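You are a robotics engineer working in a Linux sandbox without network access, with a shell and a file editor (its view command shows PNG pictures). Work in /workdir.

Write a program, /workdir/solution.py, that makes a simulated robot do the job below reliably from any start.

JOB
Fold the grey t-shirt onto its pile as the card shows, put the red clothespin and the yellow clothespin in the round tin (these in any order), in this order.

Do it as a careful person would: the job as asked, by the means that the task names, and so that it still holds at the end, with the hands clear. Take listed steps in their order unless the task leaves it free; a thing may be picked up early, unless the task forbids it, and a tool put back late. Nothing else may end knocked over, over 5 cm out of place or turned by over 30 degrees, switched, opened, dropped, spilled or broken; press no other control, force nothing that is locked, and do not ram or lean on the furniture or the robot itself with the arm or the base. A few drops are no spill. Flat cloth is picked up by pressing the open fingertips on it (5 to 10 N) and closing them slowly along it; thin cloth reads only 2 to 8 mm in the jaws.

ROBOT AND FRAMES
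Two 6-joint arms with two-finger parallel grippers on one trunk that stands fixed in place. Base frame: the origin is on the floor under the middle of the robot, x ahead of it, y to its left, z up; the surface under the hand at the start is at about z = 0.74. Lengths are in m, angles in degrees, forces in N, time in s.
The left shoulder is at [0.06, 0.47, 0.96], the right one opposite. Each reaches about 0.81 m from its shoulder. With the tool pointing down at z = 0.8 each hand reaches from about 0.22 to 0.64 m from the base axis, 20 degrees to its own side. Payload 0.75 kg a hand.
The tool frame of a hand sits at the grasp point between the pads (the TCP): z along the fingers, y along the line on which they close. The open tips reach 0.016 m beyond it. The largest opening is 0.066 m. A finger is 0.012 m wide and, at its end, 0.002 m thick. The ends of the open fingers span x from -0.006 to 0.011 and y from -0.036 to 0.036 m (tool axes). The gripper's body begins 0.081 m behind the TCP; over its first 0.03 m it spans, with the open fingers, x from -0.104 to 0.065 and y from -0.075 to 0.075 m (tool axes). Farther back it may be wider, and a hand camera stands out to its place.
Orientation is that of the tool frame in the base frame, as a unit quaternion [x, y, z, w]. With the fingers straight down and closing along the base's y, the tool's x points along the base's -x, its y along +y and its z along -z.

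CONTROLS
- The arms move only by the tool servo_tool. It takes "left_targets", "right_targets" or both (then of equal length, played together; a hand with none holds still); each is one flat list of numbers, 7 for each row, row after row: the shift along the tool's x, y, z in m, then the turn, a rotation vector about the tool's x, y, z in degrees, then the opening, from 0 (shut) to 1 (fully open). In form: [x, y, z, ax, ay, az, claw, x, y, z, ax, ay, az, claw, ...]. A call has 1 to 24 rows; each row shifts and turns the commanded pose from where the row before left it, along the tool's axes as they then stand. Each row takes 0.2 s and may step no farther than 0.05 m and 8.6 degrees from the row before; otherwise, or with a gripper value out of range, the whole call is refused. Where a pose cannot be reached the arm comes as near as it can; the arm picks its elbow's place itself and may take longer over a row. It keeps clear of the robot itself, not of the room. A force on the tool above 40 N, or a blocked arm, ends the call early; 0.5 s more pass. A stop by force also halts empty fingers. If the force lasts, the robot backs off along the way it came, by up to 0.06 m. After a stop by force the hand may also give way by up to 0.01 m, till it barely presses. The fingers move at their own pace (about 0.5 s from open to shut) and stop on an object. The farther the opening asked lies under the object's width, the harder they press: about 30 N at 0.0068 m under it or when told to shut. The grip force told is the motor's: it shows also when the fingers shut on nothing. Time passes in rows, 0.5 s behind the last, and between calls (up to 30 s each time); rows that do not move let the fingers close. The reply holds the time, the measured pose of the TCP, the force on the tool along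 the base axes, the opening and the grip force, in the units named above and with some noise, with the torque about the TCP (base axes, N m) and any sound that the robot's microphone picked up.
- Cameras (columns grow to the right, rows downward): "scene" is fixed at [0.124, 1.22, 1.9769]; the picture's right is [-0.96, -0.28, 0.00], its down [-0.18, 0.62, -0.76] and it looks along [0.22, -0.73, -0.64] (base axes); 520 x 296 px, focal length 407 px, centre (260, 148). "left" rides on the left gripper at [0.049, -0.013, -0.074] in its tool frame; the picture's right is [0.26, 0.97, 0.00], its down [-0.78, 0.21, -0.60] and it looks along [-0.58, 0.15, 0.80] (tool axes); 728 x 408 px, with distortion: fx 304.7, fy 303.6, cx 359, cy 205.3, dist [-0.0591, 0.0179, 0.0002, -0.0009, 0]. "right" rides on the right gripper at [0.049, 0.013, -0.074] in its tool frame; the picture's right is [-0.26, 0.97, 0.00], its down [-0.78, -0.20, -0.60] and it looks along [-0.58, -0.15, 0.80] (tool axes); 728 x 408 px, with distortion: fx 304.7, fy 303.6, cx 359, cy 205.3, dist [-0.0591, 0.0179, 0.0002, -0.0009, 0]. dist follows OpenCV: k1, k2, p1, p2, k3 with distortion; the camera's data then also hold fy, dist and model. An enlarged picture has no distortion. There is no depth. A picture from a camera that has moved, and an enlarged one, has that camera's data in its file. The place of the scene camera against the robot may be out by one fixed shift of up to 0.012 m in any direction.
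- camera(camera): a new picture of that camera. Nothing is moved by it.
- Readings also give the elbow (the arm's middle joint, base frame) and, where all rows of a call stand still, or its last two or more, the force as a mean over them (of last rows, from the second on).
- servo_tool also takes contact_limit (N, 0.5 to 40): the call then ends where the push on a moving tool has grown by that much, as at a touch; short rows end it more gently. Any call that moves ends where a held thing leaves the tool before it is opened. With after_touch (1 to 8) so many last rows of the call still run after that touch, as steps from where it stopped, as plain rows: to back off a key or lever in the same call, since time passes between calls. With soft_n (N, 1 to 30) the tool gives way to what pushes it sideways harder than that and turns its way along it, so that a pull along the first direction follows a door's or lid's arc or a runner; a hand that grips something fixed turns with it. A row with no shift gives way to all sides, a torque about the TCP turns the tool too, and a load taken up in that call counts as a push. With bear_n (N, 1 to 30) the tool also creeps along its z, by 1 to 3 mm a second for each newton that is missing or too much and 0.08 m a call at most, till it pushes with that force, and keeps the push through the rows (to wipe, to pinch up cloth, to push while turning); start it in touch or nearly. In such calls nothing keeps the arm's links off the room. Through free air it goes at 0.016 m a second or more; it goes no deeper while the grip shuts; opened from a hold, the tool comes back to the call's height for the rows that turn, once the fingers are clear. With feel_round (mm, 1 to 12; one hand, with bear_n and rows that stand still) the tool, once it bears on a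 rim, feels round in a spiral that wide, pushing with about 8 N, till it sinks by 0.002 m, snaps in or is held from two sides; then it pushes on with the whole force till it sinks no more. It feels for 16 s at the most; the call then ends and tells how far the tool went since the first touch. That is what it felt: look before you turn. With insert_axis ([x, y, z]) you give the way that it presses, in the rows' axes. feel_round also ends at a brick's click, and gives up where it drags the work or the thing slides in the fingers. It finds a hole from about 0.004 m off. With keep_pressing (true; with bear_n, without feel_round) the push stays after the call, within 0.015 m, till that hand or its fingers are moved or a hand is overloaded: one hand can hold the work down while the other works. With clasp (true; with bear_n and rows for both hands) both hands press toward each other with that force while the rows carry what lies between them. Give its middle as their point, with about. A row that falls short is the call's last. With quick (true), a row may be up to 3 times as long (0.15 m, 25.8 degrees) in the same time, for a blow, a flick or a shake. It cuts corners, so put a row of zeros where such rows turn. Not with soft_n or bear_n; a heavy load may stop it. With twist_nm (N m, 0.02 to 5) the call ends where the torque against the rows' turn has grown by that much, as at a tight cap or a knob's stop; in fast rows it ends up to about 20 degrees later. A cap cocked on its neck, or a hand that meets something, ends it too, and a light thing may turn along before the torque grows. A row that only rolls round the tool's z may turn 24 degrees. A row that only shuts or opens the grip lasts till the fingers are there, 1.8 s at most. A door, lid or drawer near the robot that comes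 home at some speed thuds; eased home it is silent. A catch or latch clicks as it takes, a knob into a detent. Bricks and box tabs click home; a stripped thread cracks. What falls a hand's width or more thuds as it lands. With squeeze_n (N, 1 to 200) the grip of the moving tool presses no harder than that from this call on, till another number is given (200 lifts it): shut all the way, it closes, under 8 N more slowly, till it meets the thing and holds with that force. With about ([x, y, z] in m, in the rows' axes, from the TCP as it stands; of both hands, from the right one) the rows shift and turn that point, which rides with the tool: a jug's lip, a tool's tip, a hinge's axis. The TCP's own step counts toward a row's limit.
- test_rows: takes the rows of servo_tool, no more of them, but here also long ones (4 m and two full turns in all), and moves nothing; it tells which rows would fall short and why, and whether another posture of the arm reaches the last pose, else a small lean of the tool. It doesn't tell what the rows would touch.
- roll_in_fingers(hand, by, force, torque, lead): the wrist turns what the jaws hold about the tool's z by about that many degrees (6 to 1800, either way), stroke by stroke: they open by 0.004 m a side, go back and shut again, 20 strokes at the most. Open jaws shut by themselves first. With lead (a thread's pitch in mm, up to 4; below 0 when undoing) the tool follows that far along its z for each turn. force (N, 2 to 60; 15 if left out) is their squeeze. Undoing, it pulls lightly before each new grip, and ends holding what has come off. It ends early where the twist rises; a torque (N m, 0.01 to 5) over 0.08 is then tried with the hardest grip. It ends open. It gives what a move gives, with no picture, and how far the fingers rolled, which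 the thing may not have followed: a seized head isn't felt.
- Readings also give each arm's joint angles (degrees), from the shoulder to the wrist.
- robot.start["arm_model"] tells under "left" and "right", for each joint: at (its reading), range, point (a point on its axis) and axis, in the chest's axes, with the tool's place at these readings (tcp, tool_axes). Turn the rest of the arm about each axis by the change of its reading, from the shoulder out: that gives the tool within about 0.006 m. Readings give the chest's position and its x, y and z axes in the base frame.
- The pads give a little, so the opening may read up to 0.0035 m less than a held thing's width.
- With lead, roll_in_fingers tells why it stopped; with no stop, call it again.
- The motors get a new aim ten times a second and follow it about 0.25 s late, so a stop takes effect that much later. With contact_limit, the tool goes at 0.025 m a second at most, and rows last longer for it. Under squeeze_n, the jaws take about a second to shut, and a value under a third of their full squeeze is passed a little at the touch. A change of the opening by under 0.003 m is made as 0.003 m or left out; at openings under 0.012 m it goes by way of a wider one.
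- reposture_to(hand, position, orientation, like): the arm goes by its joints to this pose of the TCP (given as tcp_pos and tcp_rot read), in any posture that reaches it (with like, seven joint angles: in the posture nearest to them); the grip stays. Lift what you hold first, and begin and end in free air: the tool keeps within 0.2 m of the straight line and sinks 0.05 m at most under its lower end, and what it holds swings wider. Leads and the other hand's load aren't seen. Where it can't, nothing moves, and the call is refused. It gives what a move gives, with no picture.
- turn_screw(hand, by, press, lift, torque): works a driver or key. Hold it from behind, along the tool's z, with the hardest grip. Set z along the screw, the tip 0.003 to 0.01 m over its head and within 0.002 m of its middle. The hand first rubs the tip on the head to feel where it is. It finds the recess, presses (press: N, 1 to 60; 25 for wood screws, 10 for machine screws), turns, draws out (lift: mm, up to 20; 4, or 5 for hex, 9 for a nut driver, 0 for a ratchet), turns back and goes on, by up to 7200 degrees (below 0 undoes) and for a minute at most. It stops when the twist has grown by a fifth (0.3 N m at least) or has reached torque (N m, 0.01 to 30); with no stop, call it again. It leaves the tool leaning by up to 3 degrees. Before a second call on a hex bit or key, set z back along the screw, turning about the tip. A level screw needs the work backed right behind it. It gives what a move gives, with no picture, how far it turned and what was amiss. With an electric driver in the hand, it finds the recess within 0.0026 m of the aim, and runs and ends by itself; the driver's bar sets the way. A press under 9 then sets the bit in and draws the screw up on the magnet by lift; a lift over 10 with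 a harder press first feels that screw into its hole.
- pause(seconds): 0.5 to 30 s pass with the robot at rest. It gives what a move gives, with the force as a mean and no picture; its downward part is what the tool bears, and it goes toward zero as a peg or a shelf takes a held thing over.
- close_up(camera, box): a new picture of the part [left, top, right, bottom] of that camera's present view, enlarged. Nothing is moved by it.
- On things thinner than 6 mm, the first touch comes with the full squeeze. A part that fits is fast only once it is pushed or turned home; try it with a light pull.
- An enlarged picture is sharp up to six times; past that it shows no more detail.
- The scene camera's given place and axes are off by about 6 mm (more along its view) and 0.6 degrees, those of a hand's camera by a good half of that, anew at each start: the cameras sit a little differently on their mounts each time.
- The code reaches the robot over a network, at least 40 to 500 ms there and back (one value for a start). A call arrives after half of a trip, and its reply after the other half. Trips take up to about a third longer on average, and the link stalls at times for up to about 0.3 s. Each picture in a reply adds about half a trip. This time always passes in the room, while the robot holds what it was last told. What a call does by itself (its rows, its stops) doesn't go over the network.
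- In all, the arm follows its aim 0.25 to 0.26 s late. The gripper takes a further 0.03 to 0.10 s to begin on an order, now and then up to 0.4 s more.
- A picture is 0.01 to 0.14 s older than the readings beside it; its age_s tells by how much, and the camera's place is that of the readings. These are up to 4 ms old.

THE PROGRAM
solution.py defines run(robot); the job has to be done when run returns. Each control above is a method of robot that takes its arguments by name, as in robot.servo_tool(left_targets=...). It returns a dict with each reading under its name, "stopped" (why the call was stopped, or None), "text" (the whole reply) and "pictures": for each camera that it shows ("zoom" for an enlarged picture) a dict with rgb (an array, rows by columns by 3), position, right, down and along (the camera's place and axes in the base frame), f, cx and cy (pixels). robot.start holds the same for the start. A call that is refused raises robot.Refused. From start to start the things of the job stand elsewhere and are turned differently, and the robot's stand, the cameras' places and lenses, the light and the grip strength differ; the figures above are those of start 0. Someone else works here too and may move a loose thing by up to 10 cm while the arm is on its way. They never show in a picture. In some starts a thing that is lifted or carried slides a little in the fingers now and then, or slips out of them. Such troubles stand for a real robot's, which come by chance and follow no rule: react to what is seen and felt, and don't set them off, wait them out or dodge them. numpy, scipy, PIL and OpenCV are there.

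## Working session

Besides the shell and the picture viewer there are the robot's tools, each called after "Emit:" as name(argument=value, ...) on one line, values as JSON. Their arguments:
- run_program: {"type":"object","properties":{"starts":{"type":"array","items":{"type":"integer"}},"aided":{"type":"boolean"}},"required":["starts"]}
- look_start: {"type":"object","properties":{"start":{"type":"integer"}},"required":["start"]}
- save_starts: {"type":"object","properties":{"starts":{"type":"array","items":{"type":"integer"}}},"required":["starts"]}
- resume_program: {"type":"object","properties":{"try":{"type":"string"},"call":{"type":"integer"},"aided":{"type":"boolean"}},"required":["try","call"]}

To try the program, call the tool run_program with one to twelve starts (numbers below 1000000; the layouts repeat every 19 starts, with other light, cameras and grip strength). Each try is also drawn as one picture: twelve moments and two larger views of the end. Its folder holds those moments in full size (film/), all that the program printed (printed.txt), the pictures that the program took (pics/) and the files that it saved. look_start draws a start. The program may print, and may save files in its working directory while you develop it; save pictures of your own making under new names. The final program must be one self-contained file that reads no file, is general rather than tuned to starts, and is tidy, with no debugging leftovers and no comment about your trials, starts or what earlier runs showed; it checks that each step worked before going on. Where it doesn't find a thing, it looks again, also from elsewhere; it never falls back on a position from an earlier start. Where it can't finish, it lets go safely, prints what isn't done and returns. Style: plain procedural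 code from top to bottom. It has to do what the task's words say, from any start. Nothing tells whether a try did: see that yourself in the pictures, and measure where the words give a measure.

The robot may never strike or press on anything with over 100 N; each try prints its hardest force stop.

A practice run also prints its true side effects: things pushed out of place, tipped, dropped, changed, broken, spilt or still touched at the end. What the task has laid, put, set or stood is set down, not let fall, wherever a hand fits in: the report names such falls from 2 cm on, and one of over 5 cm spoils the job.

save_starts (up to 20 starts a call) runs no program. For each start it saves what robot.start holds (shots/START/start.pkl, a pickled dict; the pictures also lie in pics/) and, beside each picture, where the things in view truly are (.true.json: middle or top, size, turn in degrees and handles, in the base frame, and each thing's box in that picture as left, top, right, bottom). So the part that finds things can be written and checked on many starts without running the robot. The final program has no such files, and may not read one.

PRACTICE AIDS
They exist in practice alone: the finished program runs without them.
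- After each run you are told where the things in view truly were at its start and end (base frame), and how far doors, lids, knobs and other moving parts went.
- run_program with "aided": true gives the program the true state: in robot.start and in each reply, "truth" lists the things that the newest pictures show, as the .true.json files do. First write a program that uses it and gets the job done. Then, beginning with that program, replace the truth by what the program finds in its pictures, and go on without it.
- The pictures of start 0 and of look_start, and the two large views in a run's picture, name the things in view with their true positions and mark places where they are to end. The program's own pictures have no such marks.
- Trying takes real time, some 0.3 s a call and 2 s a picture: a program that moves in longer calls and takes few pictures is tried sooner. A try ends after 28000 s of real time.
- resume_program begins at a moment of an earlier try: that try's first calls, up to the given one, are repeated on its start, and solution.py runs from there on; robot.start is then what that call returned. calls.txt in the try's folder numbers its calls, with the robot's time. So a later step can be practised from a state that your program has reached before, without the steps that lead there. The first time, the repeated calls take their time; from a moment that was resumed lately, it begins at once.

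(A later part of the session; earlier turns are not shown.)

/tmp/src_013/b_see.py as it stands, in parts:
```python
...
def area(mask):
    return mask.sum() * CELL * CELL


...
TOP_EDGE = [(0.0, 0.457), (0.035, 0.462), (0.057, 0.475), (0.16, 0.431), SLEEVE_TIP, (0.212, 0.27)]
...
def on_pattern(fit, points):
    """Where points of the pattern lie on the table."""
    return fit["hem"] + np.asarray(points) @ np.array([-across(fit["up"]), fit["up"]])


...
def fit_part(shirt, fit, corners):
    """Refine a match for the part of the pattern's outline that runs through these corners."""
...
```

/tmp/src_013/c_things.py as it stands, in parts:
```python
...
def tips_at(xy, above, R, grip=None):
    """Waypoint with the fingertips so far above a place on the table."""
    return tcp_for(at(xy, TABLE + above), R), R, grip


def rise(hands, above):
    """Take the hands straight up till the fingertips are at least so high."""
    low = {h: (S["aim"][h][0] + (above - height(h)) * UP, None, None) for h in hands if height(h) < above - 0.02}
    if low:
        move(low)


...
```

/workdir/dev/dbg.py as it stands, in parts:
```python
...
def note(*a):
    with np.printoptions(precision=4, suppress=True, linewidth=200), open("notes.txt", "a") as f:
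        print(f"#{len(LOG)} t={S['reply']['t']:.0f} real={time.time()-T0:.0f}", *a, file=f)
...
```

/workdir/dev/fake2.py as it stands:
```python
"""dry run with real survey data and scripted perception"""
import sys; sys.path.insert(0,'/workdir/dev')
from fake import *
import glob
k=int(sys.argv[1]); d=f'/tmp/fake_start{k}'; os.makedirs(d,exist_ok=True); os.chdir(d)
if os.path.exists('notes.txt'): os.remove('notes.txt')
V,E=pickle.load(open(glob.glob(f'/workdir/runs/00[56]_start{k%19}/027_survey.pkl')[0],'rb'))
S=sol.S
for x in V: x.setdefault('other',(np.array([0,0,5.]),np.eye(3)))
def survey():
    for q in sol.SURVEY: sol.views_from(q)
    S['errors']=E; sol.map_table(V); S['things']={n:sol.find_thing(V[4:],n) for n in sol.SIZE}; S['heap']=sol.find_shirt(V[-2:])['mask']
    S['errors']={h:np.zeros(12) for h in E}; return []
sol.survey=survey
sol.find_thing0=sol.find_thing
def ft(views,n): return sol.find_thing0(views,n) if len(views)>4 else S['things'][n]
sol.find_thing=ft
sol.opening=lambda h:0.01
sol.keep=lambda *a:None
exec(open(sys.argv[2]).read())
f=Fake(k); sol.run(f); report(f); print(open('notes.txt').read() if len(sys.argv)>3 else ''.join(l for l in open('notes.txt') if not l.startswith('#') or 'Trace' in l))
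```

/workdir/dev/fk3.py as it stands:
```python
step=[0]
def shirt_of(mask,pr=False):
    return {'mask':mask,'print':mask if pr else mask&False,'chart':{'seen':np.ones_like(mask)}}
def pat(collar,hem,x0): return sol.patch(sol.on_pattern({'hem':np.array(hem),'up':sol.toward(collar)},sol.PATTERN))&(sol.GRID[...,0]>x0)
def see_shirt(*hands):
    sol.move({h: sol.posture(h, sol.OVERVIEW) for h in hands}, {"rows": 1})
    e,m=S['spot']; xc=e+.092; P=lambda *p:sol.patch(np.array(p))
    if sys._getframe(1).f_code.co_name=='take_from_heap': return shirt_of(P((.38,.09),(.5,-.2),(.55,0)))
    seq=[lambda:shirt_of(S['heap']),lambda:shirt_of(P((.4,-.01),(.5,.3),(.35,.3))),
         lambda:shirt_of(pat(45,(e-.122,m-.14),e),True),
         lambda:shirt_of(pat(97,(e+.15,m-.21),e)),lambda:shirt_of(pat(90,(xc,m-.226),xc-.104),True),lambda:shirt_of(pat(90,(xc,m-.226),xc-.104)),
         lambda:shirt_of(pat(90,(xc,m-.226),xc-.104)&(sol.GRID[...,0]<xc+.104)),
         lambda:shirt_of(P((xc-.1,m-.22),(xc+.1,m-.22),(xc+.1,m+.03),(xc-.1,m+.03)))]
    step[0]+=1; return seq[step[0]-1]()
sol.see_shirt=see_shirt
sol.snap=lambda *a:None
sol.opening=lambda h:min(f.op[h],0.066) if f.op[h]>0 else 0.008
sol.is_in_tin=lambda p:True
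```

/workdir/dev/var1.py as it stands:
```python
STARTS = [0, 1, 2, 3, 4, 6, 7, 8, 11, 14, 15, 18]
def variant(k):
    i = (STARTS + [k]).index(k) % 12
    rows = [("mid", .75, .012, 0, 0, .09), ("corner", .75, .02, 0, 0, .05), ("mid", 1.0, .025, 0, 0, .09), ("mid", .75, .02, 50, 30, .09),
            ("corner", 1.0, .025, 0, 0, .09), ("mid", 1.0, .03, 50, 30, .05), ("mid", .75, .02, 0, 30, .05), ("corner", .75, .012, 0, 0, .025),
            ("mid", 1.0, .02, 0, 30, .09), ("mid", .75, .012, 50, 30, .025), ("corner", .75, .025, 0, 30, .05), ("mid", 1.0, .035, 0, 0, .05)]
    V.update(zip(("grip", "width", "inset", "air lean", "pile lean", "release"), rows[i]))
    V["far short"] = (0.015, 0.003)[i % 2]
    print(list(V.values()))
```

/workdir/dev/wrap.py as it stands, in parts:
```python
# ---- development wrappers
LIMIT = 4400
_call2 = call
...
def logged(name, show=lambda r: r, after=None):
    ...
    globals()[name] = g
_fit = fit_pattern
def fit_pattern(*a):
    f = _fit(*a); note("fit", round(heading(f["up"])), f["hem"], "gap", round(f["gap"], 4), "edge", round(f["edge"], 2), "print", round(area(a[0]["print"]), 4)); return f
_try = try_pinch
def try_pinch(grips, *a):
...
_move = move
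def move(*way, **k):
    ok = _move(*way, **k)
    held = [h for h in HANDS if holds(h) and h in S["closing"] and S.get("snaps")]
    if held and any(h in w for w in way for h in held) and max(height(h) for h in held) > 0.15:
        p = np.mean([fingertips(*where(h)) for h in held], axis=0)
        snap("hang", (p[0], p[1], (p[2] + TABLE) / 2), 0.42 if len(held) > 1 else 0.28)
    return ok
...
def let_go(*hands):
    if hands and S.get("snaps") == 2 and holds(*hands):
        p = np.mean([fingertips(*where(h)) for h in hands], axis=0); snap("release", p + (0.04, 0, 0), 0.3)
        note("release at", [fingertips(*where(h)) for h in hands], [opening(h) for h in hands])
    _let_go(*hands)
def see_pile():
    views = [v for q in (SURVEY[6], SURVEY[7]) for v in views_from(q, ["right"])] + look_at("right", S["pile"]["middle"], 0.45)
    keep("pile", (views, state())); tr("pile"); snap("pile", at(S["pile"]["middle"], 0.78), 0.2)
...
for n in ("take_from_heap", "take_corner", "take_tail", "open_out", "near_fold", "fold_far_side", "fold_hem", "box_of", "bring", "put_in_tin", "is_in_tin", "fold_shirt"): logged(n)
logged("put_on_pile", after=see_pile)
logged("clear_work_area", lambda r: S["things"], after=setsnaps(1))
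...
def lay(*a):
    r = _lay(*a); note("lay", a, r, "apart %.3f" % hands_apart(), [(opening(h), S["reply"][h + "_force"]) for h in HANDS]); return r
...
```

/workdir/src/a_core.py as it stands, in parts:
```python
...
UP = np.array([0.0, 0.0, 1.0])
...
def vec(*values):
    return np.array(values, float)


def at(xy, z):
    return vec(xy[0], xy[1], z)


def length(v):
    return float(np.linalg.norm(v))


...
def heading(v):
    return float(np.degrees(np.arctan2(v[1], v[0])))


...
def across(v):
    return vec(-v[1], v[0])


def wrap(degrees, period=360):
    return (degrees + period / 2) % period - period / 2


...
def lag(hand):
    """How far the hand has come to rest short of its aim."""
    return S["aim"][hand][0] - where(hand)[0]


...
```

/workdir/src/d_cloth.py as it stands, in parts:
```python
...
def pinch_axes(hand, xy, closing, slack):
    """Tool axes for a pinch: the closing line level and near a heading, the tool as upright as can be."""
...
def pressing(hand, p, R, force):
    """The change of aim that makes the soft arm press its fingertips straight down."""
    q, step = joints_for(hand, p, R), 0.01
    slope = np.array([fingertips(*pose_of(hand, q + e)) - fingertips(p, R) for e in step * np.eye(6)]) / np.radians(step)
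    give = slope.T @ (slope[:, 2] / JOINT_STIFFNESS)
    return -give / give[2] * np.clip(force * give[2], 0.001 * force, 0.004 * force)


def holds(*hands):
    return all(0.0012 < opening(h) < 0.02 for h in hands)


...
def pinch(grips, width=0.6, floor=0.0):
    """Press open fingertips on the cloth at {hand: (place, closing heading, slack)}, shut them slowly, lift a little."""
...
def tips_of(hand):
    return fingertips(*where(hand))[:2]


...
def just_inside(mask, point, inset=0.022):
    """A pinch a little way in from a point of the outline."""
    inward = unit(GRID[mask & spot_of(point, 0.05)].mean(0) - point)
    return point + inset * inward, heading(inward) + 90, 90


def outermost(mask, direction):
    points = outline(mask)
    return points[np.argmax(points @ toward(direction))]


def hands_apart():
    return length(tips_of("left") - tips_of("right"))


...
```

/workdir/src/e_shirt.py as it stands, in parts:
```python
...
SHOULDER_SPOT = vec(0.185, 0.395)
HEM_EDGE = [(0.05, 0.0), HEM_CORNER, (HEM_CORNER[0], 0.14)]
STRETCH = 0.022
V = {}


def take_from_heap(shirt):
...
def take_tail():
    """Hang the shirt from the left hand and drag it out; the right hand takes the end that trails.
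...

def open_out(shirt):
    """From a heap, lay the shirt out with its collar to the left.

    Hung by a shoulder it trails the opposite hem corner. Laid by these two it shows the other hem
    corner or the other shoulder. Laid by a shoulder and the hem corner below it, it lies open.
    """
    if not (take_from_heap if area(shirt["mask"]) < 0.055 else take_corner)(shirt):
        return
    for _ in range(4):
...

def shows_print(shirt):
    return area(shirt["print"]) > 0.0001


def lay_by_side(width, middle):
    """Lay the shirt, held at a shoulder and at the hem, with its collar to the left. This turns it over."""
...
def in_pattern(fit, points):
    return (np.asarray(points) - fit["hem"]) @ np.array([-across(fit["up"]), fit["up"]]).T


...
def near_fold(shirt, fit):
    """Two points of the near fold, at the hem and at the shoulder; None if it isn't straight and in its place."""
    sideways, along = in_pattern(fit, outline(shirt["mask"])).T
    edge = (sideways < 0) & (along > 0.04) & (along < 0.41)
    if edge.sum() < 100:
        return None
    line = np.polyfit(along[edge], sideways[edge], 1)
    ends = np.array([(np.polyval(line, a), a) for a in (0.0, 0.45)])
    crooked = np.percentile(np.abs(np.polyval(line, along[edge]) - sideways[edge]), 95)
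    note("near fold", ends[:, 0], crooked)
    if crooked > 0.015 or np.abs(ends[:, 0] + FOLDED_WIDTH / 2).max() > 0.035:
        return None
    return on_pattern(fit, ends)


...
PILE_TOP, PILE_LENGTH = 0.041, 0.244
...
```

```bash
cd /workdir; python - <<'E'
E='src/e_shirt.py'; s=open(E).read()
a=s.index("def open_out"); b=s.index("def shows_print")
s=s[:a]+'''def far_corner(shirt, tip):
    """Which corner of the shirt lies farthest after a lay by a diagonal, and the match that tells it."""
    fits = {}
    for corner, (collar, held) in DIAGONALS.items():
        fit = fit_pattern(shirt, range(collar - 12, collar + 13, 3), tip[0] - 0.15)
        fits[corner] = dict(fit, gap=fit["gap"] + 0.05 * length(in_pattern(fit, tips_of("left")) - held))
    corner = min(fits, key=lambda corner: fits[corner]["gap"])
    return corner if fits[corner]["gap"] < 0.015 else None, fits[corner]


def open_out(shirt):
    """From a heap, lay the shirt out with its collar to the left.

    Hung by a shoulder it trails the opposite hem corner. Laid by these two it shows the other hem
    corner or the other sleeve. Laid by a shoulder and the hem corner below it, it lies open.
    """
    if not (take_from_heap if area(shirt["mask"]) < 0.055 else take_corner)(shirt):
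        return
    for _ in range(4):
        width = take_tail()
        if width is None or not lay(width, (0.24, 0.31), S["spot"][1] - 0.04):
            return
        let_go("right")
        shirt = see_shirt("right")
        if shirt is None or not holds("left"):
            return
        mask = shirt["mask"]
        tip = outermost(mask, 0)
        corner, fit = far_corner(shirt, tip)
        S["face up"] = corner != "hem" and shows_print(shirt)
        if corner == "hem":
            grips = {"right": just_inside(mask, tip)}
        else:
            let_go("left")
            grips = {"left": just_inside(mask, outermost(mask, 15))}
        if corner in ("other sleeve", "own sleeve"):
            side = vec(np.sign(fit["up"][1]), 1)
            fit = fit_part(shirt, fit, side * TOP_EDGE)
            grips["left"] = on_pattern(fit, side * SHOULDER_SPOT), heading(fit["up"]) + 90, 90
        if corner == "other sleeve":
            grips["right"] = just_inside(mask, outermost(mask, -110))
        if not pinch(grips):
            return
        if "right" in grips:
            lay_by_side(hands_apart(), S["spot"][1])
            return


'''+s[b:]
s=s.replace('''STRETCH = 0.022
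''','''STRETCH = 0.022
# The collar's heading and the left hand's place in the pattern, by the corner that lies farthest.
DIAGONALS = {"hem": (132, (0.14, 0.39)), "other sleeve": (48, (-0.155, 0.385)), "own sleeve": (-39, (-0.12, 0.085))}
''')
s=s.replace('''    note("near fold", ends[:, 0], crooked)\n''','')
open(E,'w').write(s)
W='dev/wrap.py'; s=open(W).read()
s=s.replace('''logged("put_on_pile", after=see_pile)''','''def touch_up():
    see_pile()
    c, m, side = S["pile"]["collar"], S["pile"]["middle"], across(S["pile"]["collar"])
    kind = V.get("extra")
    note("> extra", kind)
    def down(xy, force, grip):
        R = pinch_axes("right", xy, heading(side), 10)
        if R is None: return None
        lv = lambda a: {"right": tips_at(xy, PILE_TOP + a, R, grip)}
        move(lv(0.12), lv(0.06), lv(0.045))
        p = lv(0.012)["right"][0]
        return p + np.clip(lag("right"), -0.012, 0.012) + pressing("right", p, R, force), lv
    if kind == "open":
        r = down(m + 0.05 * c, 3.0, 0.0)
        if r:
            p, lv = r
            move({"right": (p, None, None), "rows": 3}, {"rows": 1}, {"right": (p + 0.002 * UP, None, 1.0), "rows": 5}, {"right": (p + 0.06 * UP, None, None), "rows": 2})
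    elif kind == "wipe":
        for sgn in (1, -1):
            r = down(m + 0.05 * c + sgn * 0.02 * side, 0.5, 0.0)
            if r:
                p, lv = r
                move({"right": (p + 0.004 * UP, None, None), "rows": 3}, {"right": (p + 0.004 * UP + at(sgn * 0.06 * side, 0), None, None), "rows": 4}, {"right": (p + at(sgn * 0.07 * side, 0.06), None, None), "rows": 2})
    if kind:
        rise(["right"], 0.2); see_pile()
logged("put_on_pile", after=touch_up)
logged("far_corner", lambda r: (r[0], r[1]["gap"]))''')
s=s.replace('''_fit = fit_pattern
def fit_pattern(*a):
    f = _fit(*a); note(''','''_fit = fit_pattern
def fit_pattern(*a):
    f = _fit(*a)
    note(''').replace('''round(area(a[0]["print"]), 4)); return f''','''round(area(a[0]["print"]), 4))
    return f''')
s=s.replace('''    ok = _move(*way, **k)
''','''    ok = _move(*way, **k)
    if k: return ok
''')
s=s.replace("LIMIT = 4400","LIMIT = 4000")
open(W,'w').write(s)
open('dev/var1.py','w').write('''STARTS = [0, 1, 2, 3, 4, 6, 7, 9, 11, 12, 15, 17]
def variant(k):
    i = (STARTS + [k]).index(k) % 12
    rows = [(1.0, .03, 0, 30, .05, .02), (.75, .02, 0, 30, .03, .06), (1.0, .03, 20, 30, .03, .06), (1.0, .02, 0, 30, .05, .06),
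            (1.0, .04, 0, 30, .05, .02), (.75, .025, 20, 30, .05, .06), (1.0, .03, 0, 15, .03, .02), (1.0, .03, 0, 45, .03, .06),
            (.75, .03, 0, 0, .05, .02), (1.0, .02, 20, 45, .03, .02), (1.0, .03, 0, 0, .08, .04), (1.0, .04, 20, 30, .03, .04)]
    V.update(zip(("width", "inset", "air lean", "pile lean", "release", "drag"), rows[i]))
    V["sleeve"] = [((0.25, 0.36), -90, 0.6), ((0.255, 0.36), -90, 0.45), ((0.252, 0.362), -35, 0.45)][i % 3]
    V["sleeve release"] = (0.0, 0.04)[i // 3 % 2]
    V["arch"] = (0.6, 0.85)[i // 6]
    V["hem turn"] = i % 2
    V["extra"] = ("open", "wipe")[i // 2 % 2]
    print(list(V.values()))
''')
F='dev/fk3.py'; s=open(F).read()
s=s.replace("lambda:shirt_of(pat(45,(e-.122,m-.14),e),True),\n         lambda:shirt_of(pat(97,(e+.15,m-.21),e)),lambda:shirt_of(pat(90,(xc,m-.226),xc-.104),True),",
 "lambda:shirt_of(pat(130,(e+.14,m-.23),e),True),\n         lambda:shirt_of(pat(97,(e+.15,m-.21),e),True),")
open(F,'w').write(s)
E
dev/build.sh src/[a-f]_*.py dev/dbg.py dev/wrap.py dev/var1.py; python dev/fake2.py 0 /workdir/dev/fk3.py v | cut -c1-330 | sed -n '1,200p' | grep -v "> bring\|< bring\|in_tin"
```

```text
[1.0, 0.03, 0, 30, 0.05, 0.02, ((0.25, 0.36), -90, 0.6), 0.0, 0.6, 0, 'open']
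sim time 357.20000000000005 rows 1294 least gap 0.157 at row 820 largest joint step 28.8
#30 t=27 real=4 see {'centre': [0.518, -0.031, 0.766], 'corners': [[0.475, -0.158, 0.77], [0.638, -0.042, 0.743], [0.562, 0.112, 0.748], [0.391, -0.016, 0.745]], 'top_z': 0.82, 'own_corners': [[0.459, -0.032, 0.746], [0.501, 0.002, 0.742], [0.515, -0.066, 0.741], [0.571, 0.105, 0.747]], 'lies_open': 0.2, 'neck': [0.57, -0.011, 0
#30 t=27 real=4 > clear_work_area
#63 t=86 real=4 < clear_work_area {'tin': (array([0.61, 0.47]), 0.0), 'red': (array([0.3 , 0.48]), -108.06866680189113), 'yellow': (array([0.41, 0.47]), 94.69377536249472)}
#63 t=86 real=4 > fold_shirt
#64 t=89 real=4 fit 104 [ 0.1676 -0.3272] gap 0.0441 edge 0.74 print 0.0
#64 t=89 real=4 > open_out
#64 t=89 real=4 > take_from_heap
#66 t=98 real=4 pinch (0.6, 6.0, 0.0) real 0 [('left', array([0.5533, 0.0888]), 11, 'lean', 15, 'op', 0.008, 0.1, 'tips', array([0.5533, 0.0888, 0.77  ]))]
#72 t=117 real=4 pinch (0.6, 6.0, 0.0) real 0 [('left', array([0.4626, 0.0278]), -8, 'lean', 6, 'op', 0.008, 0.1, 'tips', array([0.4626, 0.0278, 0.77  ]))]
#72 t=117 real=4 < take_from_heap True
#72 t=117 real=4 > take_tail
#77 t=136 real=5 pinch (0.6, 6.0, 0.0) real 0 [('right', array([0.4017, 0.0119]), 176, 'lean', 3, 'op', 0.008, 0.1, 'tips', array([0.4017, 0.0119, 0.77  ]))]
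#77 t=136 real=5 < take_tail 0.448634243989226
#79 t=142 real=5 lay (0.448634243989226, (0.24, 0.31), np.float64(0.019999999999999997)) True apart 0.449 [(0.008, [0.6, -0.2, 0.4]), (0.008, [-0.8, 0.1, 0.1])]
#81 t=150 real=5 > far_corner
#81 t=150 real=5 fit 129 [ 0.4207 -0.1707] gap 0.0018 edge 0.4 print 0.0856
#81 t=150 real=5 fit 60 [ 0.129  -0.2672] gap 0.0121 edge 0.4 print 0.0856
#81 t=150 real=5 fit -48 [0.0821 0.1309] gap 0.0215 edge 0.4 print 0.0856
#81 t=150 real=5 < far_corner ('hem', np.float64(0.002994276561407853))
#83 t=157 real=5 pinch (0.6, 6.0, 0.0) real 0 [('right', array([ 0.5361, -0.056 ]), 105, 'lean', 15, 'op', 0.008, 0.1, 'tips', array([ 0.5361, -0.056 ,  0.77  ]))]
#85 t=165 real=5 lay (0.41345832620185663, (0.27, 0.385), np.float64(0.06)) True apart 0.413 [(0.008, [0.6, -0.2, 0.4]), (0.008, [-0.8, 0.1, 0.1])]
#86 t=167 real=5 < open_out None
#88 t=175 real=5 fit 96 [ 0.432  -0.1487] gap 0.0019 edge 0.95 print 0.1459
#88 t=175 real=5 > turn_over, face up True
#91 t=185 real=5 pinch (0.6, 6.0, 0.0) real 0 [('left', array([0.5048, 0.2858]), 7, 'lean', 0, 'op', 0.008, 0.1, 'tips', array([0.5048, 0.2858, 0.77  ])), ('right', array([ 0.5417, -0.118 ]), -173, 'lean', 6, 'op', 0.008, 0.1, 'tips', array([ 0.5417, -0.118 ,  0.77  ]))]
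#93 t=192 real=5 lay (0.4281773011875479, (0.27, 0.385), np.float64(0.06)) True apart 0.428 [(0.008, [0.6, -0.2, 0.4]), (0.008, [-0.8, 0.1, 0.1])]
#93 t=192 real=5 release at [array([0.285 , 0.2741, 0.755 ]), array([ 0.285 , -0.1541,  0.755 ])] [0.008, 0.008]
#94 t=194 real=5 < turn_over True
#95 t=199 real=5 fit 90 [ 0.376 -0.166] gap 0.0004 edge 0.87 print 0.0
#95 t=199 real=5 > near_fold
#95 t=199 real=5 < near_fold [[ 0.274 -0.166]
 [ 0.274  0.284]]
#95 t=199 real=5 > fold_far_side
#97 t=208 real=5 pinch (0.6, 6.0, 0.0) real 0 [('left', array([0.6262, 0.1936]), 10, 'lean', 27, 'op', 0.008, 0.1, 'tips', array([0.6262, 0.1936, 0.77  ])), ('right', array([ 0.5337, -0.1481]), 180, 'lean', 0, 'op', 0.008, 0.1, 'tips', array([ 0.5337, -0.1481,  0.77  ]))]
#98 t=212 real=5 release at [array([0.3558, 0.1936, 0.76  ]), array([ 0.4483, -0.1481,  0.76  ])] [0.008, 0.008]
#99 t=214 real=5 < fold_far_side True
#100 t=219 real=5 > fold_hem
#100 t=219 real=5 > box_of
#100 t=219 real=5 < box_of {'middle': array([0.377, 0.071]), 'up': array([0., 1.]), 'length': np.float64(0.474), 'width': np.float64(0.20599999999999996), 'full': np.float64(0.9916021933074135)}
#102 t=228 real=5 pinch (0.6, 6.0, 0.0) real 0 [('left', array([ 0.294, -0.149]), 28, 'lean', 24, 'op', 0.008, 0.1, 'tips', array([ 0.294, -0.149,  0.77 ])), ('right', array([ 0.456, -0.15 ]), 90, 'lean', 0, 'op', 0.008, 0.1, 'tips', array([ 0.456, -0.15 ,  0.77 ]))]
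#103 t=232 real=5 release at [array([0.294, 0.065, 0.768]), array([0.4593, 0.0685, 0.7685])] [0.008, 0.008]
#104 t=234 real=5 < fold_hem True
#105 t=240 real=5 > put_on_pile
#105 t=240 real=5 > box_of
#105 t=240 real=5 < box_of {'middle': array([ 0.377, -0.035]), 'up': array([0., 1.]), 'length': np.float64(0.25), 'width': np.float64(0.19799999999999995), 'full': np.float64(1.018181747072223)}
#107 t=247 real=5 pinch (1.0, 6.0, 0.003) real 0 [('right', array([ 0.377, -0.131]), 90, 'lean', 0, 'op', 0.008, 0.1, 'tips', array([ 0.377, -0.131,  0.773]))]
#110 t=257 real=5 release at [array([ 0.3594, -0.4801,  0.831 ])] [0.008]
#111 t=259 real=5 < put_on_pile True
#118 t=275 real=5 pile {'centre': [0.518, -0.031, 0.766], 'corners': [[0.475, -0.158, 0.77], [0.638, -0.042, 0.743], [0.562, 0.112, 0.748], [0.391, -0.016, 0.745]], 'top_z': 0.82, 'own_corners': [[0.459, -0.032, 0.746], [0.501, 0.002, 0.742], [0.515, -0.066, 0.741], [0.571, 0.105, 0.747]], 'lies_open': 0.2, 'neck': [0.57, -0.011
#118 t=275 real=5 > extra open
#127 t=295 real=5 pile {'centre': [0.518, -0.031, 0.766], 'corners': [[0.475, -0.158, 0.77], [0.638, -0.042, 0.743], [0.562, 0.112, 0.748], [0.391, -0.016, 0.745]], 'top_z': 0.82, 'own_corners': [[0.459, -0.032, 0.746], [0.501, 0.002, 0.742], [0.515, -0.066, 0.741], [0.571, 0.105, 0.747]], 'lies_open': 0.2, 'neck': [0.57, -0.011
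#127 t=295 real=5 < fold_shirt True
```

```bash
cd /workdir; for k in 1 2 3 4 6 7 9 11 12 15 17; do echo "== $k"; python dev/fake2.py $k /workdir/dev/fk3.py v | grep -E "sim time|Trace|Error|STOP|< fold_shirt|< fold_hem|< fold_far|not " | cut -c1-200; grep -A1 "> fold_far_side" /tmp/fake_start$k/notes.txt | tail -1 | cut -c1-170; done 2>&1
```

```text
== 1
sim time 448.39999999999986 rows 1618 least gap 0.157 at row 954 largest joint step 29.3
#112 t=250 real=5 < fold_far_side True
#117 t=271 real=5 < fold_hem True
#141 t=340 real=5 < fold_shirt True
#110 t=245 real=5 pinch (0.45, 6.0, 0.0) real 0 [('left', array([0.6312, 0.1936]), 10, 'lean', 30, 'op', 0.008, 0.1, 'tips', array([0.6312, 0.1936, 0.77  ])), ('right', a
== 2
sim time 472.7999999999999 rows 1696 least gap 0.157 at row 999 largest joint step 28.8
#121 t=265 real=5 < fold_far_side True
#127 t=287 real=5 < fold_hem True
#153 t=361 real=5 < fold_shirt True
#119 t=259 real=5 pinch (0.45, 6.0, 0.0) real 0 [('left', array([0.6282, 0.1956]), 55, 'lean', 15, 'op', 0.008, 0.0, 'tips', array([0.6282, 0.1956, 0.77  ])), ('right', a
== 3
sim time 442.5999999999999 rows 1617 least gap 0.157 at row 926 largest joint step 28.8
#110 t=243 real=5 < fold_far_side True
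#115 t=264 real=5 < fold_hem True
#141 t=336 real=5 < fold_shirt True
#108 t=238 real=5 pinch (0.6, 6.0, 0.0) real 0 [('left', array([0.6262, 0.1936]), 10, 'lean', 27, 'op', 0.008, 0.1, 'tips', array([0.6262, 0.1936, 0.77  ])), ('right', ar
== 4
sim time 296.79999999999995 rows 1084 least gap 0.291 at row 5 largest joint step 31.7
#117 t=257 real=5 < fold_far_side False
#129 t=297 real=5 Traceback (most recent call last):
    if not fold_shirt():
IndexError: list index out of range
#117 t=257 real=5 pinch (0.45, 6.0, 0.0) real 0 [('left', array([0.6311, 0.1058]), 2, 'lean', 47, 'op', np.float64(0.066), 0.1, 'tips', array([0.2351, 0.2064, 1.355 ])), 
== 6
sim time 357.8 rows 1293 least gap 0.157 at row 812 largest joint step 28.8
#99 t=211 real=5 < fold_far_side True
#105 t=234 real=5 < fold_hem True
#128 t=293 real=5 < fold_shirt True
#97 t=205 real=5 pinch (0.45, 6.0, 0.0) real 0 [('left', array([0.6282, 0.1956]), 55, 'lean', 15, 'op', 0.008, 0.1, 'tips', array([0.6282, 0.1956, 0.77  ])), ('right', ar
== 7
sim time 450.1999999999999 rows 1635 least gap 0.157 at row 1047 largest joint step 28.8
#129 t=281 real=5 < fold_far_side True
#134 t=301 real=5 < fold_hem True
#159 t=367 real=5 < fold_shirt True
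#127 t=275 real=5 pinch (0.6, 6.0, 0.0) real 0 [('left', array([0.6262, 0.1936]), 10, 'lean', 27, 'op', 0.008, 0.2, 'tips', array([0.6262, 0.1936, 0.77  ])), ('right', ar
== 9
sim time 391.00000000000006 rows 1411 least gap 0.157 at row 813 largest joint step 39.5
#99 t=212 real=5 < fold_far_side True
#104 t=233 real=5 < fold_hem True
#129 t=298 real=5 < fold_shirt True
#97 t=207 real=5 pinch (0.45, 6.0, 0.0) real 0 [('left', array([0.6312, 0.1936]), 10, 'lean', 30, 'op', 0.008, 0.1, 'tips', array([0.6312, 0.1936, 0.77  ])), ('right', ar
== 11
sim time 453.5999999999999 rows 1660 least gap 0.158 at row 897 largest joint step 25.4
#101 t=230 real=5 < fold_far_side True
#107 t=252 real=5 < fold_hem True
#130 t=314 real=6 < fold_shirt True
#99 t=224 real=5 pinch (0.45, 6.0, 0.0) real 0 [('left', array([0.6516, 0.1953]), 55, 'lean', 21, 'op', 0.008, 0.1, 'tips', array([0.6516, 0.1953, 0.77  ])), ('right', ar
== 12
sim time 357.6 rows 1296 least gap 0.157 at row 798 largest joint step 28.8
#98 t=209 real=5 < fold_far_side True
#103 t=229 real=5 < fold_hem True
#127 t=297 real=5 < fold_shirt True
#96 t=203 real=5 pinch (0.6, 6.0, 0.0) real 0 [('left', array([0.6262, 0.1936]), 10, 'lean', 27, 'op', 0.008, 0.0, 'tips', array([0.6262, 0.1936, 0.77  ])), ('right', arr
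== 15
sim time 352.7999999999999 rows 1260 least gap 0.157 at row 802 largest joint step 28.8
#100 t=211 real=5 < fold_far_side True
#105 t=232 real=5 < fold_hem True
#130 t=296 real=5 < fold_shirt True
#98 t=206 real=5 pinch (0.45, 6.0, 0.0) real 0 [('left', array([0.6312, 0.1936]), 10, 'lean', 30, 'op', 0.008, 0.0, 'tips', array([0.6312, 0.1936, 0.77  ])), ('right', ar
== 17
sim time 429.5999999999999 rows 1552 least gap 0.157 at row 990 largest joint step 28.8
#122 t=264 real=5 < fold_far_side True
#128 t=286 real=5 < fold_hem True
#153 t=349 real=5 < fold_shirt True
#120 t=258 real=5 pinch (0.45, 6.0, 0.0) real 0 [('left', array([0.6282, 0.1956]), 55, 'lean', 15, 'op', 0.008, 0.0, 'tips', array([0.6282, 0.1956, 0.77  ])), ('right', a
```

Emit:
run_program(starts=[0,1,2,3,4,6,7,9,11,12,15,17], aided=true)

```text
start 0: the program ran to its end; ended at 403 s after 194 calls; force stops 0; side effects: none; picture: runs/014_start0/film.png
truly, at the start (base frame, m): grey t-shirt middle [0.518, -0.031, 0.766], its own corners (two of the hem, then the upper outer ends) [[0.459, -0.032, 0.746], [0.501, 0.002, 0.742], [0.515, -0.066, 0.741], [0.571, 0.105, 0.747]], the middle of its top edge [0.57, -0.011, 0.742], 20% lying open; red clothespin middle [0.389, 0.09, 0.745], turned 71.0 degrees; tin top [0.56, 0.301, 0.744], turned -118.0 degrees; yellow clothespin middle [0.484, 0.137, 0.745], turned -85.0 degrees; round tin middle [0.56, 0.301, 0.765], turned -118.0 degrees
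truly, at the end (base frame, m): grey t-shirt middle [0.417, -0.49, 0.796], its own corners (two of the hem, then the upper outer ends) [[0.521, -0.429, 0.792], [0.516, -0.606, 0.763], [0.461, -0.449, 0.796], [0.416, -0.517, 0.787]], the middle of its top edge [0.535, -0.508, 0.783], 27% lying open; red clothespin middle [0.561, 0.308, 0.749], turned 70.0 degrees; tin top [0.562, 0.304, 0.744], turned -119.0 degrees; yellow clothespin middle [0.562, 0.309, 0.76], turned -85.0 degrees; round tin middle [0.562, 0.304, 0.765], turned -119.0 degrees; folded grey t-shirt middle [0.418, -0.486, 0.771], turned -95.0 degrees; folded grey t-shirt middle [0.415, -0.487, 0.75], turned -97.0 degrees; mug middle [0.88, 0.44, 0.787], turned -90.0 degrees
[1.0, 0.03, 0, 30, 0.05, 0.02, ((0.25, 0.36), -90, 0.6), 0.0, 0.6, 0, 'open']

start 1: the program ran to its end; ended at 562 s after 264 calls; force stops 0; side effects: none; picture: runs/014_start1/film.png
truly, at the start (base frame, m): grey t-shirt middle [0.507, -0.268, 0.766], its own corners (two of the hem, then the upper outer ends) [[0.451, -0.288, 0.746], [0.48, -0.243, 0.742], [0.515, -0.303, 0.741], [0.515, -0.123, 0.747]], the middle of its top edge [0.55, -0.233, 0.742], 21% lying open; red clothespin middle [0.358, 0.089, 0.745], turned -84.0 degrees; tin top [0.548, 0.172, 0.744], turned -76.0 degrees; yellow clothespin middle [0.259, 0.157, 0.745], turned 145.0 degrees; round tin middle [0.548, 0.172, 0.765], turned -76.0 degrees
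truly, at the end (base frame, m): grey t-shirt middle [0.379, -0.703, 0.805], its own corners (two of the hem, then the upper outer ends) [[0.488, -0.65, 0.785], [0.403, -0.795, 0.747], [0.444, -0.706, 0.82], [0.396, -0.701, 0.801]], the middle of its top edge [0.481, -0.729, 0.783], 18% lying open; red clothespin middle [0.546, 0.175, 0.749], turned -85.0 degrees; tin top [0.545, 0.175, 0.744], turned -92.0 degrees; yellow clothespin middle [0.544, 0.177, 0.76], turned 11.0 degrees; round tin middle [0.545, 0.175, 0.765], turned -92.0 degrees; folded grey t-shirt middle [0.409, -0.667, 0.771], turned -77.0 degrees; folded grey t-shirt middle [0.408, -0.657, 0.75], turned -79.0 degrees; mug middle [0.83, 0.29, 0.787], turned -90.0 degrees
[0.75, 0.02, 0, 30, 0.03, 0.06, ((0.255, 0.36), -90, 0.45), 0.0, 0.6, 1, 'open']

start 2: the program ran to its end; ended at 651 s after 279 calls; force stops 0; side effects: none; picture: runs/014_start2/film.png
truly, at the start (base frame, m): grey t-shirt middle [0.495, -0.274, 0.766], its own corners (two of the hem, then the upper outer ends) [[0.436, -0.276, 0.746], [0.477, -0.242, 0.742], [0.492, -0.309, 0.741], [0.547, -0.138, 0.747]], the middle of its top edge [0.547, -0.253, 0.742], 21% lying open; red clothespin middle [0.245, 0.158, 0.745], turned -81.0 degrees; tin top [0.387, 0.241, 0.744], turned -25.0 degrees; yellow clothespin middle [0.369, -0.013, 0.745], turned 39.0 degrees; round tin middle [0.387, 0.241, 0.765], turned -25.0 degrees
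truly, at the end (base frame, m): grey t-shirt middle [0.434, -0.735, 0.803], its own corners (two of the hem, then the upper outer ends) [[0.501, -0.824, 0.772], [0.473, -0.789, 0.769], [0.479, -0.78, 0.804], [0.465, -0.7, 0.807]], the middle of its top edge [0.537, -0.768, 0.761], 16% lying open; red clothespin middle [0.397, 0.238, 0.749], turned -50.0 degrees; tin top [0.395, 0.239, 0.744], turned -19.0 degrees; yellow clothespin middle [0.395, 0.242, 0.76], turned 41.0 degrees; round tin middle [0.395, 0.239, 0.765], turned -19.0 degrees; folded grey t-shirt middle [0.466, -0.678, 0.771], turned -66.0 degrees; folded grey t-shirt middle [0.463, -0.674, 0.75], turned -69.0 degrees
[1.0, 0.03, 20, 30, 0.03, 0.06, ((0.252, 0.362), -35, 0.45), 0.0, 0.6, 0, 'wipe']

start 3: the program ran to its end; ended at 594 s after 259 calls; force stops 1, the hardest at 40 N; side effects: none; picture: runs/014_start3/film.png
truly, at the start (base frame, m): grey t-shirt middle [0.562, -0.346, 0.766], its own corners (two of the hem, then the upper outer ends) [[0.503, -0.352, 0.746], [0.542, -0.315, 0.742], [0.562, -0.381, 0.741], [0.604, -0.206, 0.747]], the middle of its top edge [0.612, -0.321, 0.742], 20% lying open; red clothespin middle [0.37, -0.082, 0.745], turned 146.0 degrees; tin top [0.524, -0.007, 0.744], turned -113.0 degrees; yellow clothespin middle [0.512, 0.132, 0.745], turned 173.0 degrees; round tin middle [0.524, -0.007, 0.765], turned -113.0 degrees
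truly, at the end (base frame, m): grey t-shirt middle [0.44, -0.659, 0.802], its own corners (two of the hem, then the upper outer ends) [[0.551, -0.716, 0.8], [0.456, -0.74, 0.753], [0.456, -0.714, 0.797], [0.489, -0.627, 0.791]], the middle of its top edge [0.523, -0.723, 0.775], 17% lying open; red clothespin middle [0.514, -0.018, 0.749], turned 71.0 degrees; tin top [0.514, -0.016, 0.744], turned -107.0 degrees; yellow clothespin middle [0.513, -0.013, 0.76], turned -117.0 degrees; round tin middle [0.514, -0.016, 0.765], turned -107.0 degrees
[1.0, 0.02, 0, 30, 0.05, 0.06, ((0.25, 0.36), -90, 0.6), 0.04, 0.6, 1, 'wipe']

start 4: the program ran to its end; ended at 599 s after 248 calls; force stops 0; side effects: none; picture: runs/014_start4/film.png
truly, at the start (base frame, m): grey t-shirt middle [0.553, -0.329, 0.766], its own corners (two of the hem, then the upper outer ends) [[0.497, -0.352, 0.746], [0.524, -0.305, 0.742], [0.562, -0.363, 0.741], [0.552, -0.183, 0.747]], the middle of its top edge [0.593, -0.291, 0.742], 20% lying open; red clothespin middle [0.349, 0.113, 0.745], turned 78.0 degrees; tin top [0.525, 0.018, 0.744], turned -124.0 degrees; yellow clothespin middle [0.42, -0.115, 0.745], turned -172.0 degrees; round tin middle [0.525, 0.018, 0.765], turned -124.0 degrees
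truly, at the end (base frame, m): grey t-shirt middle [0.384, 0.059, 0.748], its own corners (two of the hem, then the upper outer ends) [[0.427, -0.202, 0.755], [0.342, -0.185, 0.749], [0.42, 0.183, 0.753], [0.368, 0.18, 0.772]], the middle of its top edge [0.394, 0.271, 0.728], 51% lying open; red clothespin middle [0.589, -0.535, 0.745], turned 76.0 degrees; tin top [0.4, -0.469, 0.744], turned -121.0 degrees; yellow clothespin middle [0.721, -0.405, 0.745], turned 173.0 degrees
[1.0, 0.04, 0, 30, 0.05, 0.02, ((0.255, 0.36), -90, 0.45), 0.04, 0.6, 0, 'open']
EXC

start 6: the program ran to its end; ended at 448 s after 209 calls; force stops 0; side effects: none; picture: runs/014_start6/film.png
truly, at the start (base frame, m): grey t-shirt middle [0.471, -0.2, 0.766], its own corners (two of the hem, then the upper outer ends) [[0.419, -0.229, 0.746], [0.441, -0.18, 0.742], [0.485, -0.233, 0.741], [0.455, -0.055, 0.747]], the middle of its top edge [0.508, -0.158, 0.742], 20% lying open; red clothespin middle [0.265, 0.316, 0.745], turned -11.0 degrees; tin top [0.456, 0.117, 0.744], turned -61.0 degrees; yellow clothespin middle [0.334, 0.075, 0.745], turned 91.0 degrees; round tin middle [0.456, 0.117, 0.765], turned -61.0 degrees; folded grey t-shirt middle [0.419, -0.459, 0.771], turned -86.0 degrees; folded grey t-shirt middle [0.418, -0.453, 0.75], turned -89.0 degrees
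truly, at the end (base frame, m): grey t-shirt middle [0.443, -0.462, 0.797], its own corners (two of the hem, then the upper outer ends) [[0.545, -0.395, 0.769], [0.535, -0.55, 0.781], [0.508, -0.433, 0.808], [0.46, -0.476, 0.788]], the middle of its top edge [0.547, -0.461, 0.79], 28% lying open; red clothespin middle [0.455, 0.113, 0.749], turned -20.0 degrees; tin top [0.455, 0.113, 0.744], turned -55.0 degrees; yellow clothespin middle [0.456, 0.111, 0.76], turned 91.0 degrees; round tin middle [0.455, 0.113, 0.765], turned -55.0 degrees; folded grey t-shirt middle [0.419, -0.459, 0.771], turned -86.0 degrees; folded grey t-shirt middle [0.418, -0.453, 0.75], turned -89.0 degrees
[0.75, 0.025, 20, 30, 0.05, 0.06, ((0.252, 0.362), -35, 0.45), 0.04, 0.6, 1, 'open']

start 7: the program ran to its end; ended at 525 s after 237 calls; force stops 1, the hardest at 40 N; side effects: none; picture: runs/014_start7/film.png
truly, at the start (base frame, m): grey t-shirt middle [0.521, -0.232, 0.766], its own corners (two of the hem, then the upper outer ends) [[0.463, -0.248, 0.746], [0.495, -0.205, 0.742], [0.526, -0.266, 0.741], [0.537, -0.087, 0.747]], the middle of its top edge [0.565, -0.199, 0.742], 21% lying open; red clothespin middle [0.525, 0.098, 0.745], turned 32.0 degrees; tin top [0.527, -0.009, 0.744], turned -79.0 degrees; yellow clothespin middle [0.39, 0.082, 0.745], turned 57.0 degrees; round tin middle [0.527, -0.009, 0.765], turned -79.0 degrees
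truly, at the end (base frame, m): grey t-shirt middle [0.444, -0.586, 0.794], its own corners (two of the hem, then the upper outer ends) [[0.53, -0.498, 0.788], [0.569, -0.684, 0.79], [0.477, -0.526, 0.798], [0.458, -0.621, 0.786]], the middle of its top edge [0.561, -0.549, 0.783], 29% lying open; red clothespin middle [0.518, -0.02, 0.749], turned -122.0 degrees; tin top [0.518, -0.019, 0.744], turned -94.0 degrees; yellow clothespin middle [0.523, -0.024, 0.76], turned -158.0 degrees; round tin middle [0.518, -0.019, 0.765], turned -94.0 degrees
[1.0, 0.03, 0, 15, 0.03, 0.02, ((0.25, 0.36), -90, 0.6), 0.0, 0.85, 0, 'wipe']

start 9: the program ran to its end; ended at 551 s after 236 calls; force stops 0; side effects: wt tee is still touched; picture: runs/014_start9/film.png
truly, at the start (base frame, m): grey t-shirt middle [0.545, -0.155, 0.766], its own corners (two of the hem, then the upper outer ends) [[0.502, -0.196, 0.746], [0.51, -0.143, 0.742], [0.566, -0.183, 0.741], [0.491, -0.019, 0.747]], the middle of its top edge [0.569, -0.105, 0.742], 21% lying open; red clothespin middle [0.351, -0.019, 0.745], turned -1.0 degrees; tin top [0.588, 0.106, 0.744], turned -57.0 degrees; yellow clothespin middle [0.318, 0.235, 0.745], turned 120.0 degrees; round tin middle [0.588, 0.106, 0.765], turned -57.0 degrees
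truly, at the end (base frame, m): grey t-shirt middle [0.376, 0.21, 0.815], its own corners (two of the hem, then the upper outer ends) [[0.378, -0.056, 0.749], [0.342, 0.219, 0.746], [0.407, 0.306, 1.025], [0.329, 0.097, 0.741]], the middle of its top edge [0.458, 0.313, 0.804], 27% lying open; red clothespin middle [0.276, -0.379, 0.745], turned -2.0 degrees; tin top [0.686, 0.375, 0.744], turned -53.0 degrees; yellow clothespin middle [0.541, 0.394, 0.745], turned 121.0 degrees; round tin middle [0.686, 0.375, 0.765], turned -53.0 degrees
[1.0, 0.03, 0, 45, 0.03, 0.06, ((0.255, 0.36), -90, 0.45), 0.0, 0.85, 1, 'wipe']
EXC

start 11: the program ran to its end; ended at 534 s after 217 calls; force stops 1, the hardest at 40 N; side effects: wt tee is still touched; picture: runs/014_start11/film.png
truly, at the start (base frame, m): grey t-shirt middle [0.633, -0.266, 0.766], its own corners (two of the hem, then the upper outer ends) [[0.584, -0.3, 0.746], [0.6, -0.249, 0.742], [0.65, -0.297, 0.741], [0.602, -0.123, 0.747]], the middle of its top edge [0.665, -0.22, 0.742], 20% lying open; red clothespin middle [0.403, 0.067, 0.745], turned 99.0 degrees; yellow clothespin middle [0.305, 0.034, 0.745], turned -60.0 degrees; folded grey t-shirt middle [0.492, -0.518, 0.771], turned -72.0 degrees; folded grey t-shirt middle [0.49, -0.509, 0.75], turned -75.0 degrees; round tin middle [0.675, 0.164, 0.765], turned -56.0 degrees
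truly, at the end (base frame, m): grey t-shirt middle [0.368, 0.244, 0.825], its own corners (two of the hem, then the upper outer ends) [[0.378, 0.289, 0.991], [0.428, 0.306, 0.743], [0.356, 0.033, 0.744], [0.415, 0.342, 0.741]], the middle of its top edge [0.356, 0.2, 0.744], 19% lying open; red clothespin middle [0.337, -0.352, 0.745], turned 86.0 degrees; tin top [0.735, 0.326, 0.744], turned -56.0 degrees; yellow clothespin middle [0.327, -0.741, 0.745], turned -60.0 degrees; round tin middle [0.735, 0.326, 0.765], turned -56.0 degrees
[0.75, 0.03, 0, 0, 0.05, 0.02, ((0.252, 0.362), -35, 0.45), 0.0, 0.85, 0, 'open']
EXC

start 12: the program ran to its end; ended at 586 s after 254 calls; force stops 1, the hardest at 40 N; side effects: none; picture: runs/014_start12/film.png
truly, at the start (base frame, m): grey t-shirt middle [0.509, -0.125, 0.766], its own corners (two of the hem, then the upper outer ends) [[0.449, -0.123, 0.746], [0.493, -0.091, 0.742], [0.504, -0.16, 0.741], [0.569, 0.008, 0.747]], the middle of its top edge [0.561, -0.108, 0.742], 20% lying open; red clothespin middle [0.337, 0.134, 0.745], turned -138.0 degrees; tin top [0.53, 0.222, 0.744], turned -105.0 degrees; yellow clothespin middle [0.326, 0.21, 0.745], turned -6.0 degrees; round tin middle [0.53, 0.222, 0.765], turned -105.0 degrees
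truly, at the end (base frame, m): grey t-shirt middle [0.416, -0.535, 0.802], its own corners (two of the hem, then the upper outer ends) [[0.517, -0.457, 0.79], [0.446, -0.625, 0.758], [0.494, -0.558, 0.819], [0.399, -0.507, 0.786]], the middle of its top edge [0.538, -0.556, 0.785], 22% lying open; red clothespin middle [0.304, 0.44, 0.745], turned -130.0 degrees; tin top [0.527, 0.221, 0.744], turned -95.0 degrees; yellow clothespin middle [0.411, 0.441, 0.745], turned -7.0 degrees; folded grey t-shirt middle [0.415, -0.509, 0.771], turned -74.0 degrees; folded grey t-shirt middle [0.414, -0.5, 0.75], turned -76.0 degrees; round tin middle [0.527, 0.221, 0.765], turned -95.0 degrees
[1.0, 0.02, 20, 45, 0.03, 0.02, ((0.25, 0.36), -90, 0.6), 0.04, 0.85, 1, 'open']
EXC

start 15: the program ran to its end; ended at 465 s after 200 calls; force stops 0; side effects: none; picture: runs/014_start15/film.png
truly, at the start (base frame, m): grey t-shirt middle [0.487, -0.145, 0.766], its own corners (two of the hem, then the upper outer ends) [[0.446, -0.188, 0.746], [0.452, -0.134, 0.742], [0.51, -0.171, 0.741], [0.428, -0.011, 0.747]], the middle of its top edge [0.509, -0.094, 0.742], 20% lying open; red clothespin middle [0.473, 0.084, 0.745], turned -177.0 degrees; tin top [0.494, 0.266, 0.744], turned -67.0 degrees; yellow clothespin middle [0.316, 0.286, 0.745], turned -157.0 degrees; round tin middle [0.494, 0.266, 0.765], turned -67.0 degrees
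truly, at the end (base frame, m): grey t-shirt middle [0.4, -0.576, 0.795], its own corners (two of the hem, then the upper outer ends) [[0.509, -0.514, 0.783], [0.499, -0.656, 0.784], [0.444, -0.54, 0.794], [0.406, -0.62, 0.787]], the middle of its top edge [0.525, -0.567, 0.775], 28% lying open; red clothespin middle [0.502, 0.262, 0.749], turned -180.0 degrees; tin top [0.501, 0.261, 0.744], turned -70.0 degrees; yellow clothespin middle [0.503, 0.262, 0.76], turned -157.0 degrees; round tin middle [0.501, 0.261, 0.765], turned -70.0 degrees; folded grey t-shirt middle [0.397, -0.569, 0.771], turned -98.0 degrees; folded grey t-shirt middle [0.395, -0.572, 0.75], turned -101.0 degrees; mug middle [0.83, 0.39, 0.787], turned -90.0 degrees
[1.0, 0.03, 0, 0, 0.08, 0.04, ((0.255, 0.36), -90, 0.45), 0.04, 0.85, 0, 'wipe']

start 17: the program ran to its end; ended at 592 s after 247 calls; force stops 1, the hardest at 40 N; side effects: wt tee is still touched; picture: runs/014_start17/film.png
truly, at the start (base frame, m): grey t-shirt middle [0.563, -0.229, 0.766], its own corners (two of the hem, then the upper outer ends) [[0.52, -0.27, 0.746], [0.528, -0.217, 0.742], [0.584, -0.257, 0.741], [0.509, -0.093, 0.747]], the middle of its top edge [0.587, -0.179, 0.742], 20% lying open; red clothespin middle [0.32, 0.215, 0.745], turned 141.0 degrees; tin top [0.497, 0.018, 0.744], turned 15.0 degrees; yellow clothespin middle [0.349, -0.084, 0.745], turned 28.0 degrees; round tin middle [0.497, 0.018, 0.765], turned 15.0 degrees
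truly, at the end (base frame, m): grey t-shirt middle [0.358, 0.177, 0.811], its own corners (two of the hem, then the upper outer ends) [[0.381, -0.078, 0.746], [0.442, 0.186, 0.758], [0.422, 0.318, 1.041], [0.329, 0.042, 0.741]], the middle of its top edge [0.382, 0.29, 0.782], 28% lying open; red clothespin middle [0.563, -0.396, 0.745], turned 106.0 degrees; tin top [0.302, -0.386, 0.744], turned 16.0 degrees; yellow clothespin middle [0.451, -0.377, 0.745], turned 25.0 degrees
[1.0, 0.04, 20, 30, 0.03, 0.04, ((0.252, 0.362), -35, 0.45), 0.04, 0.85, 1, 'wipe']
EXC
```

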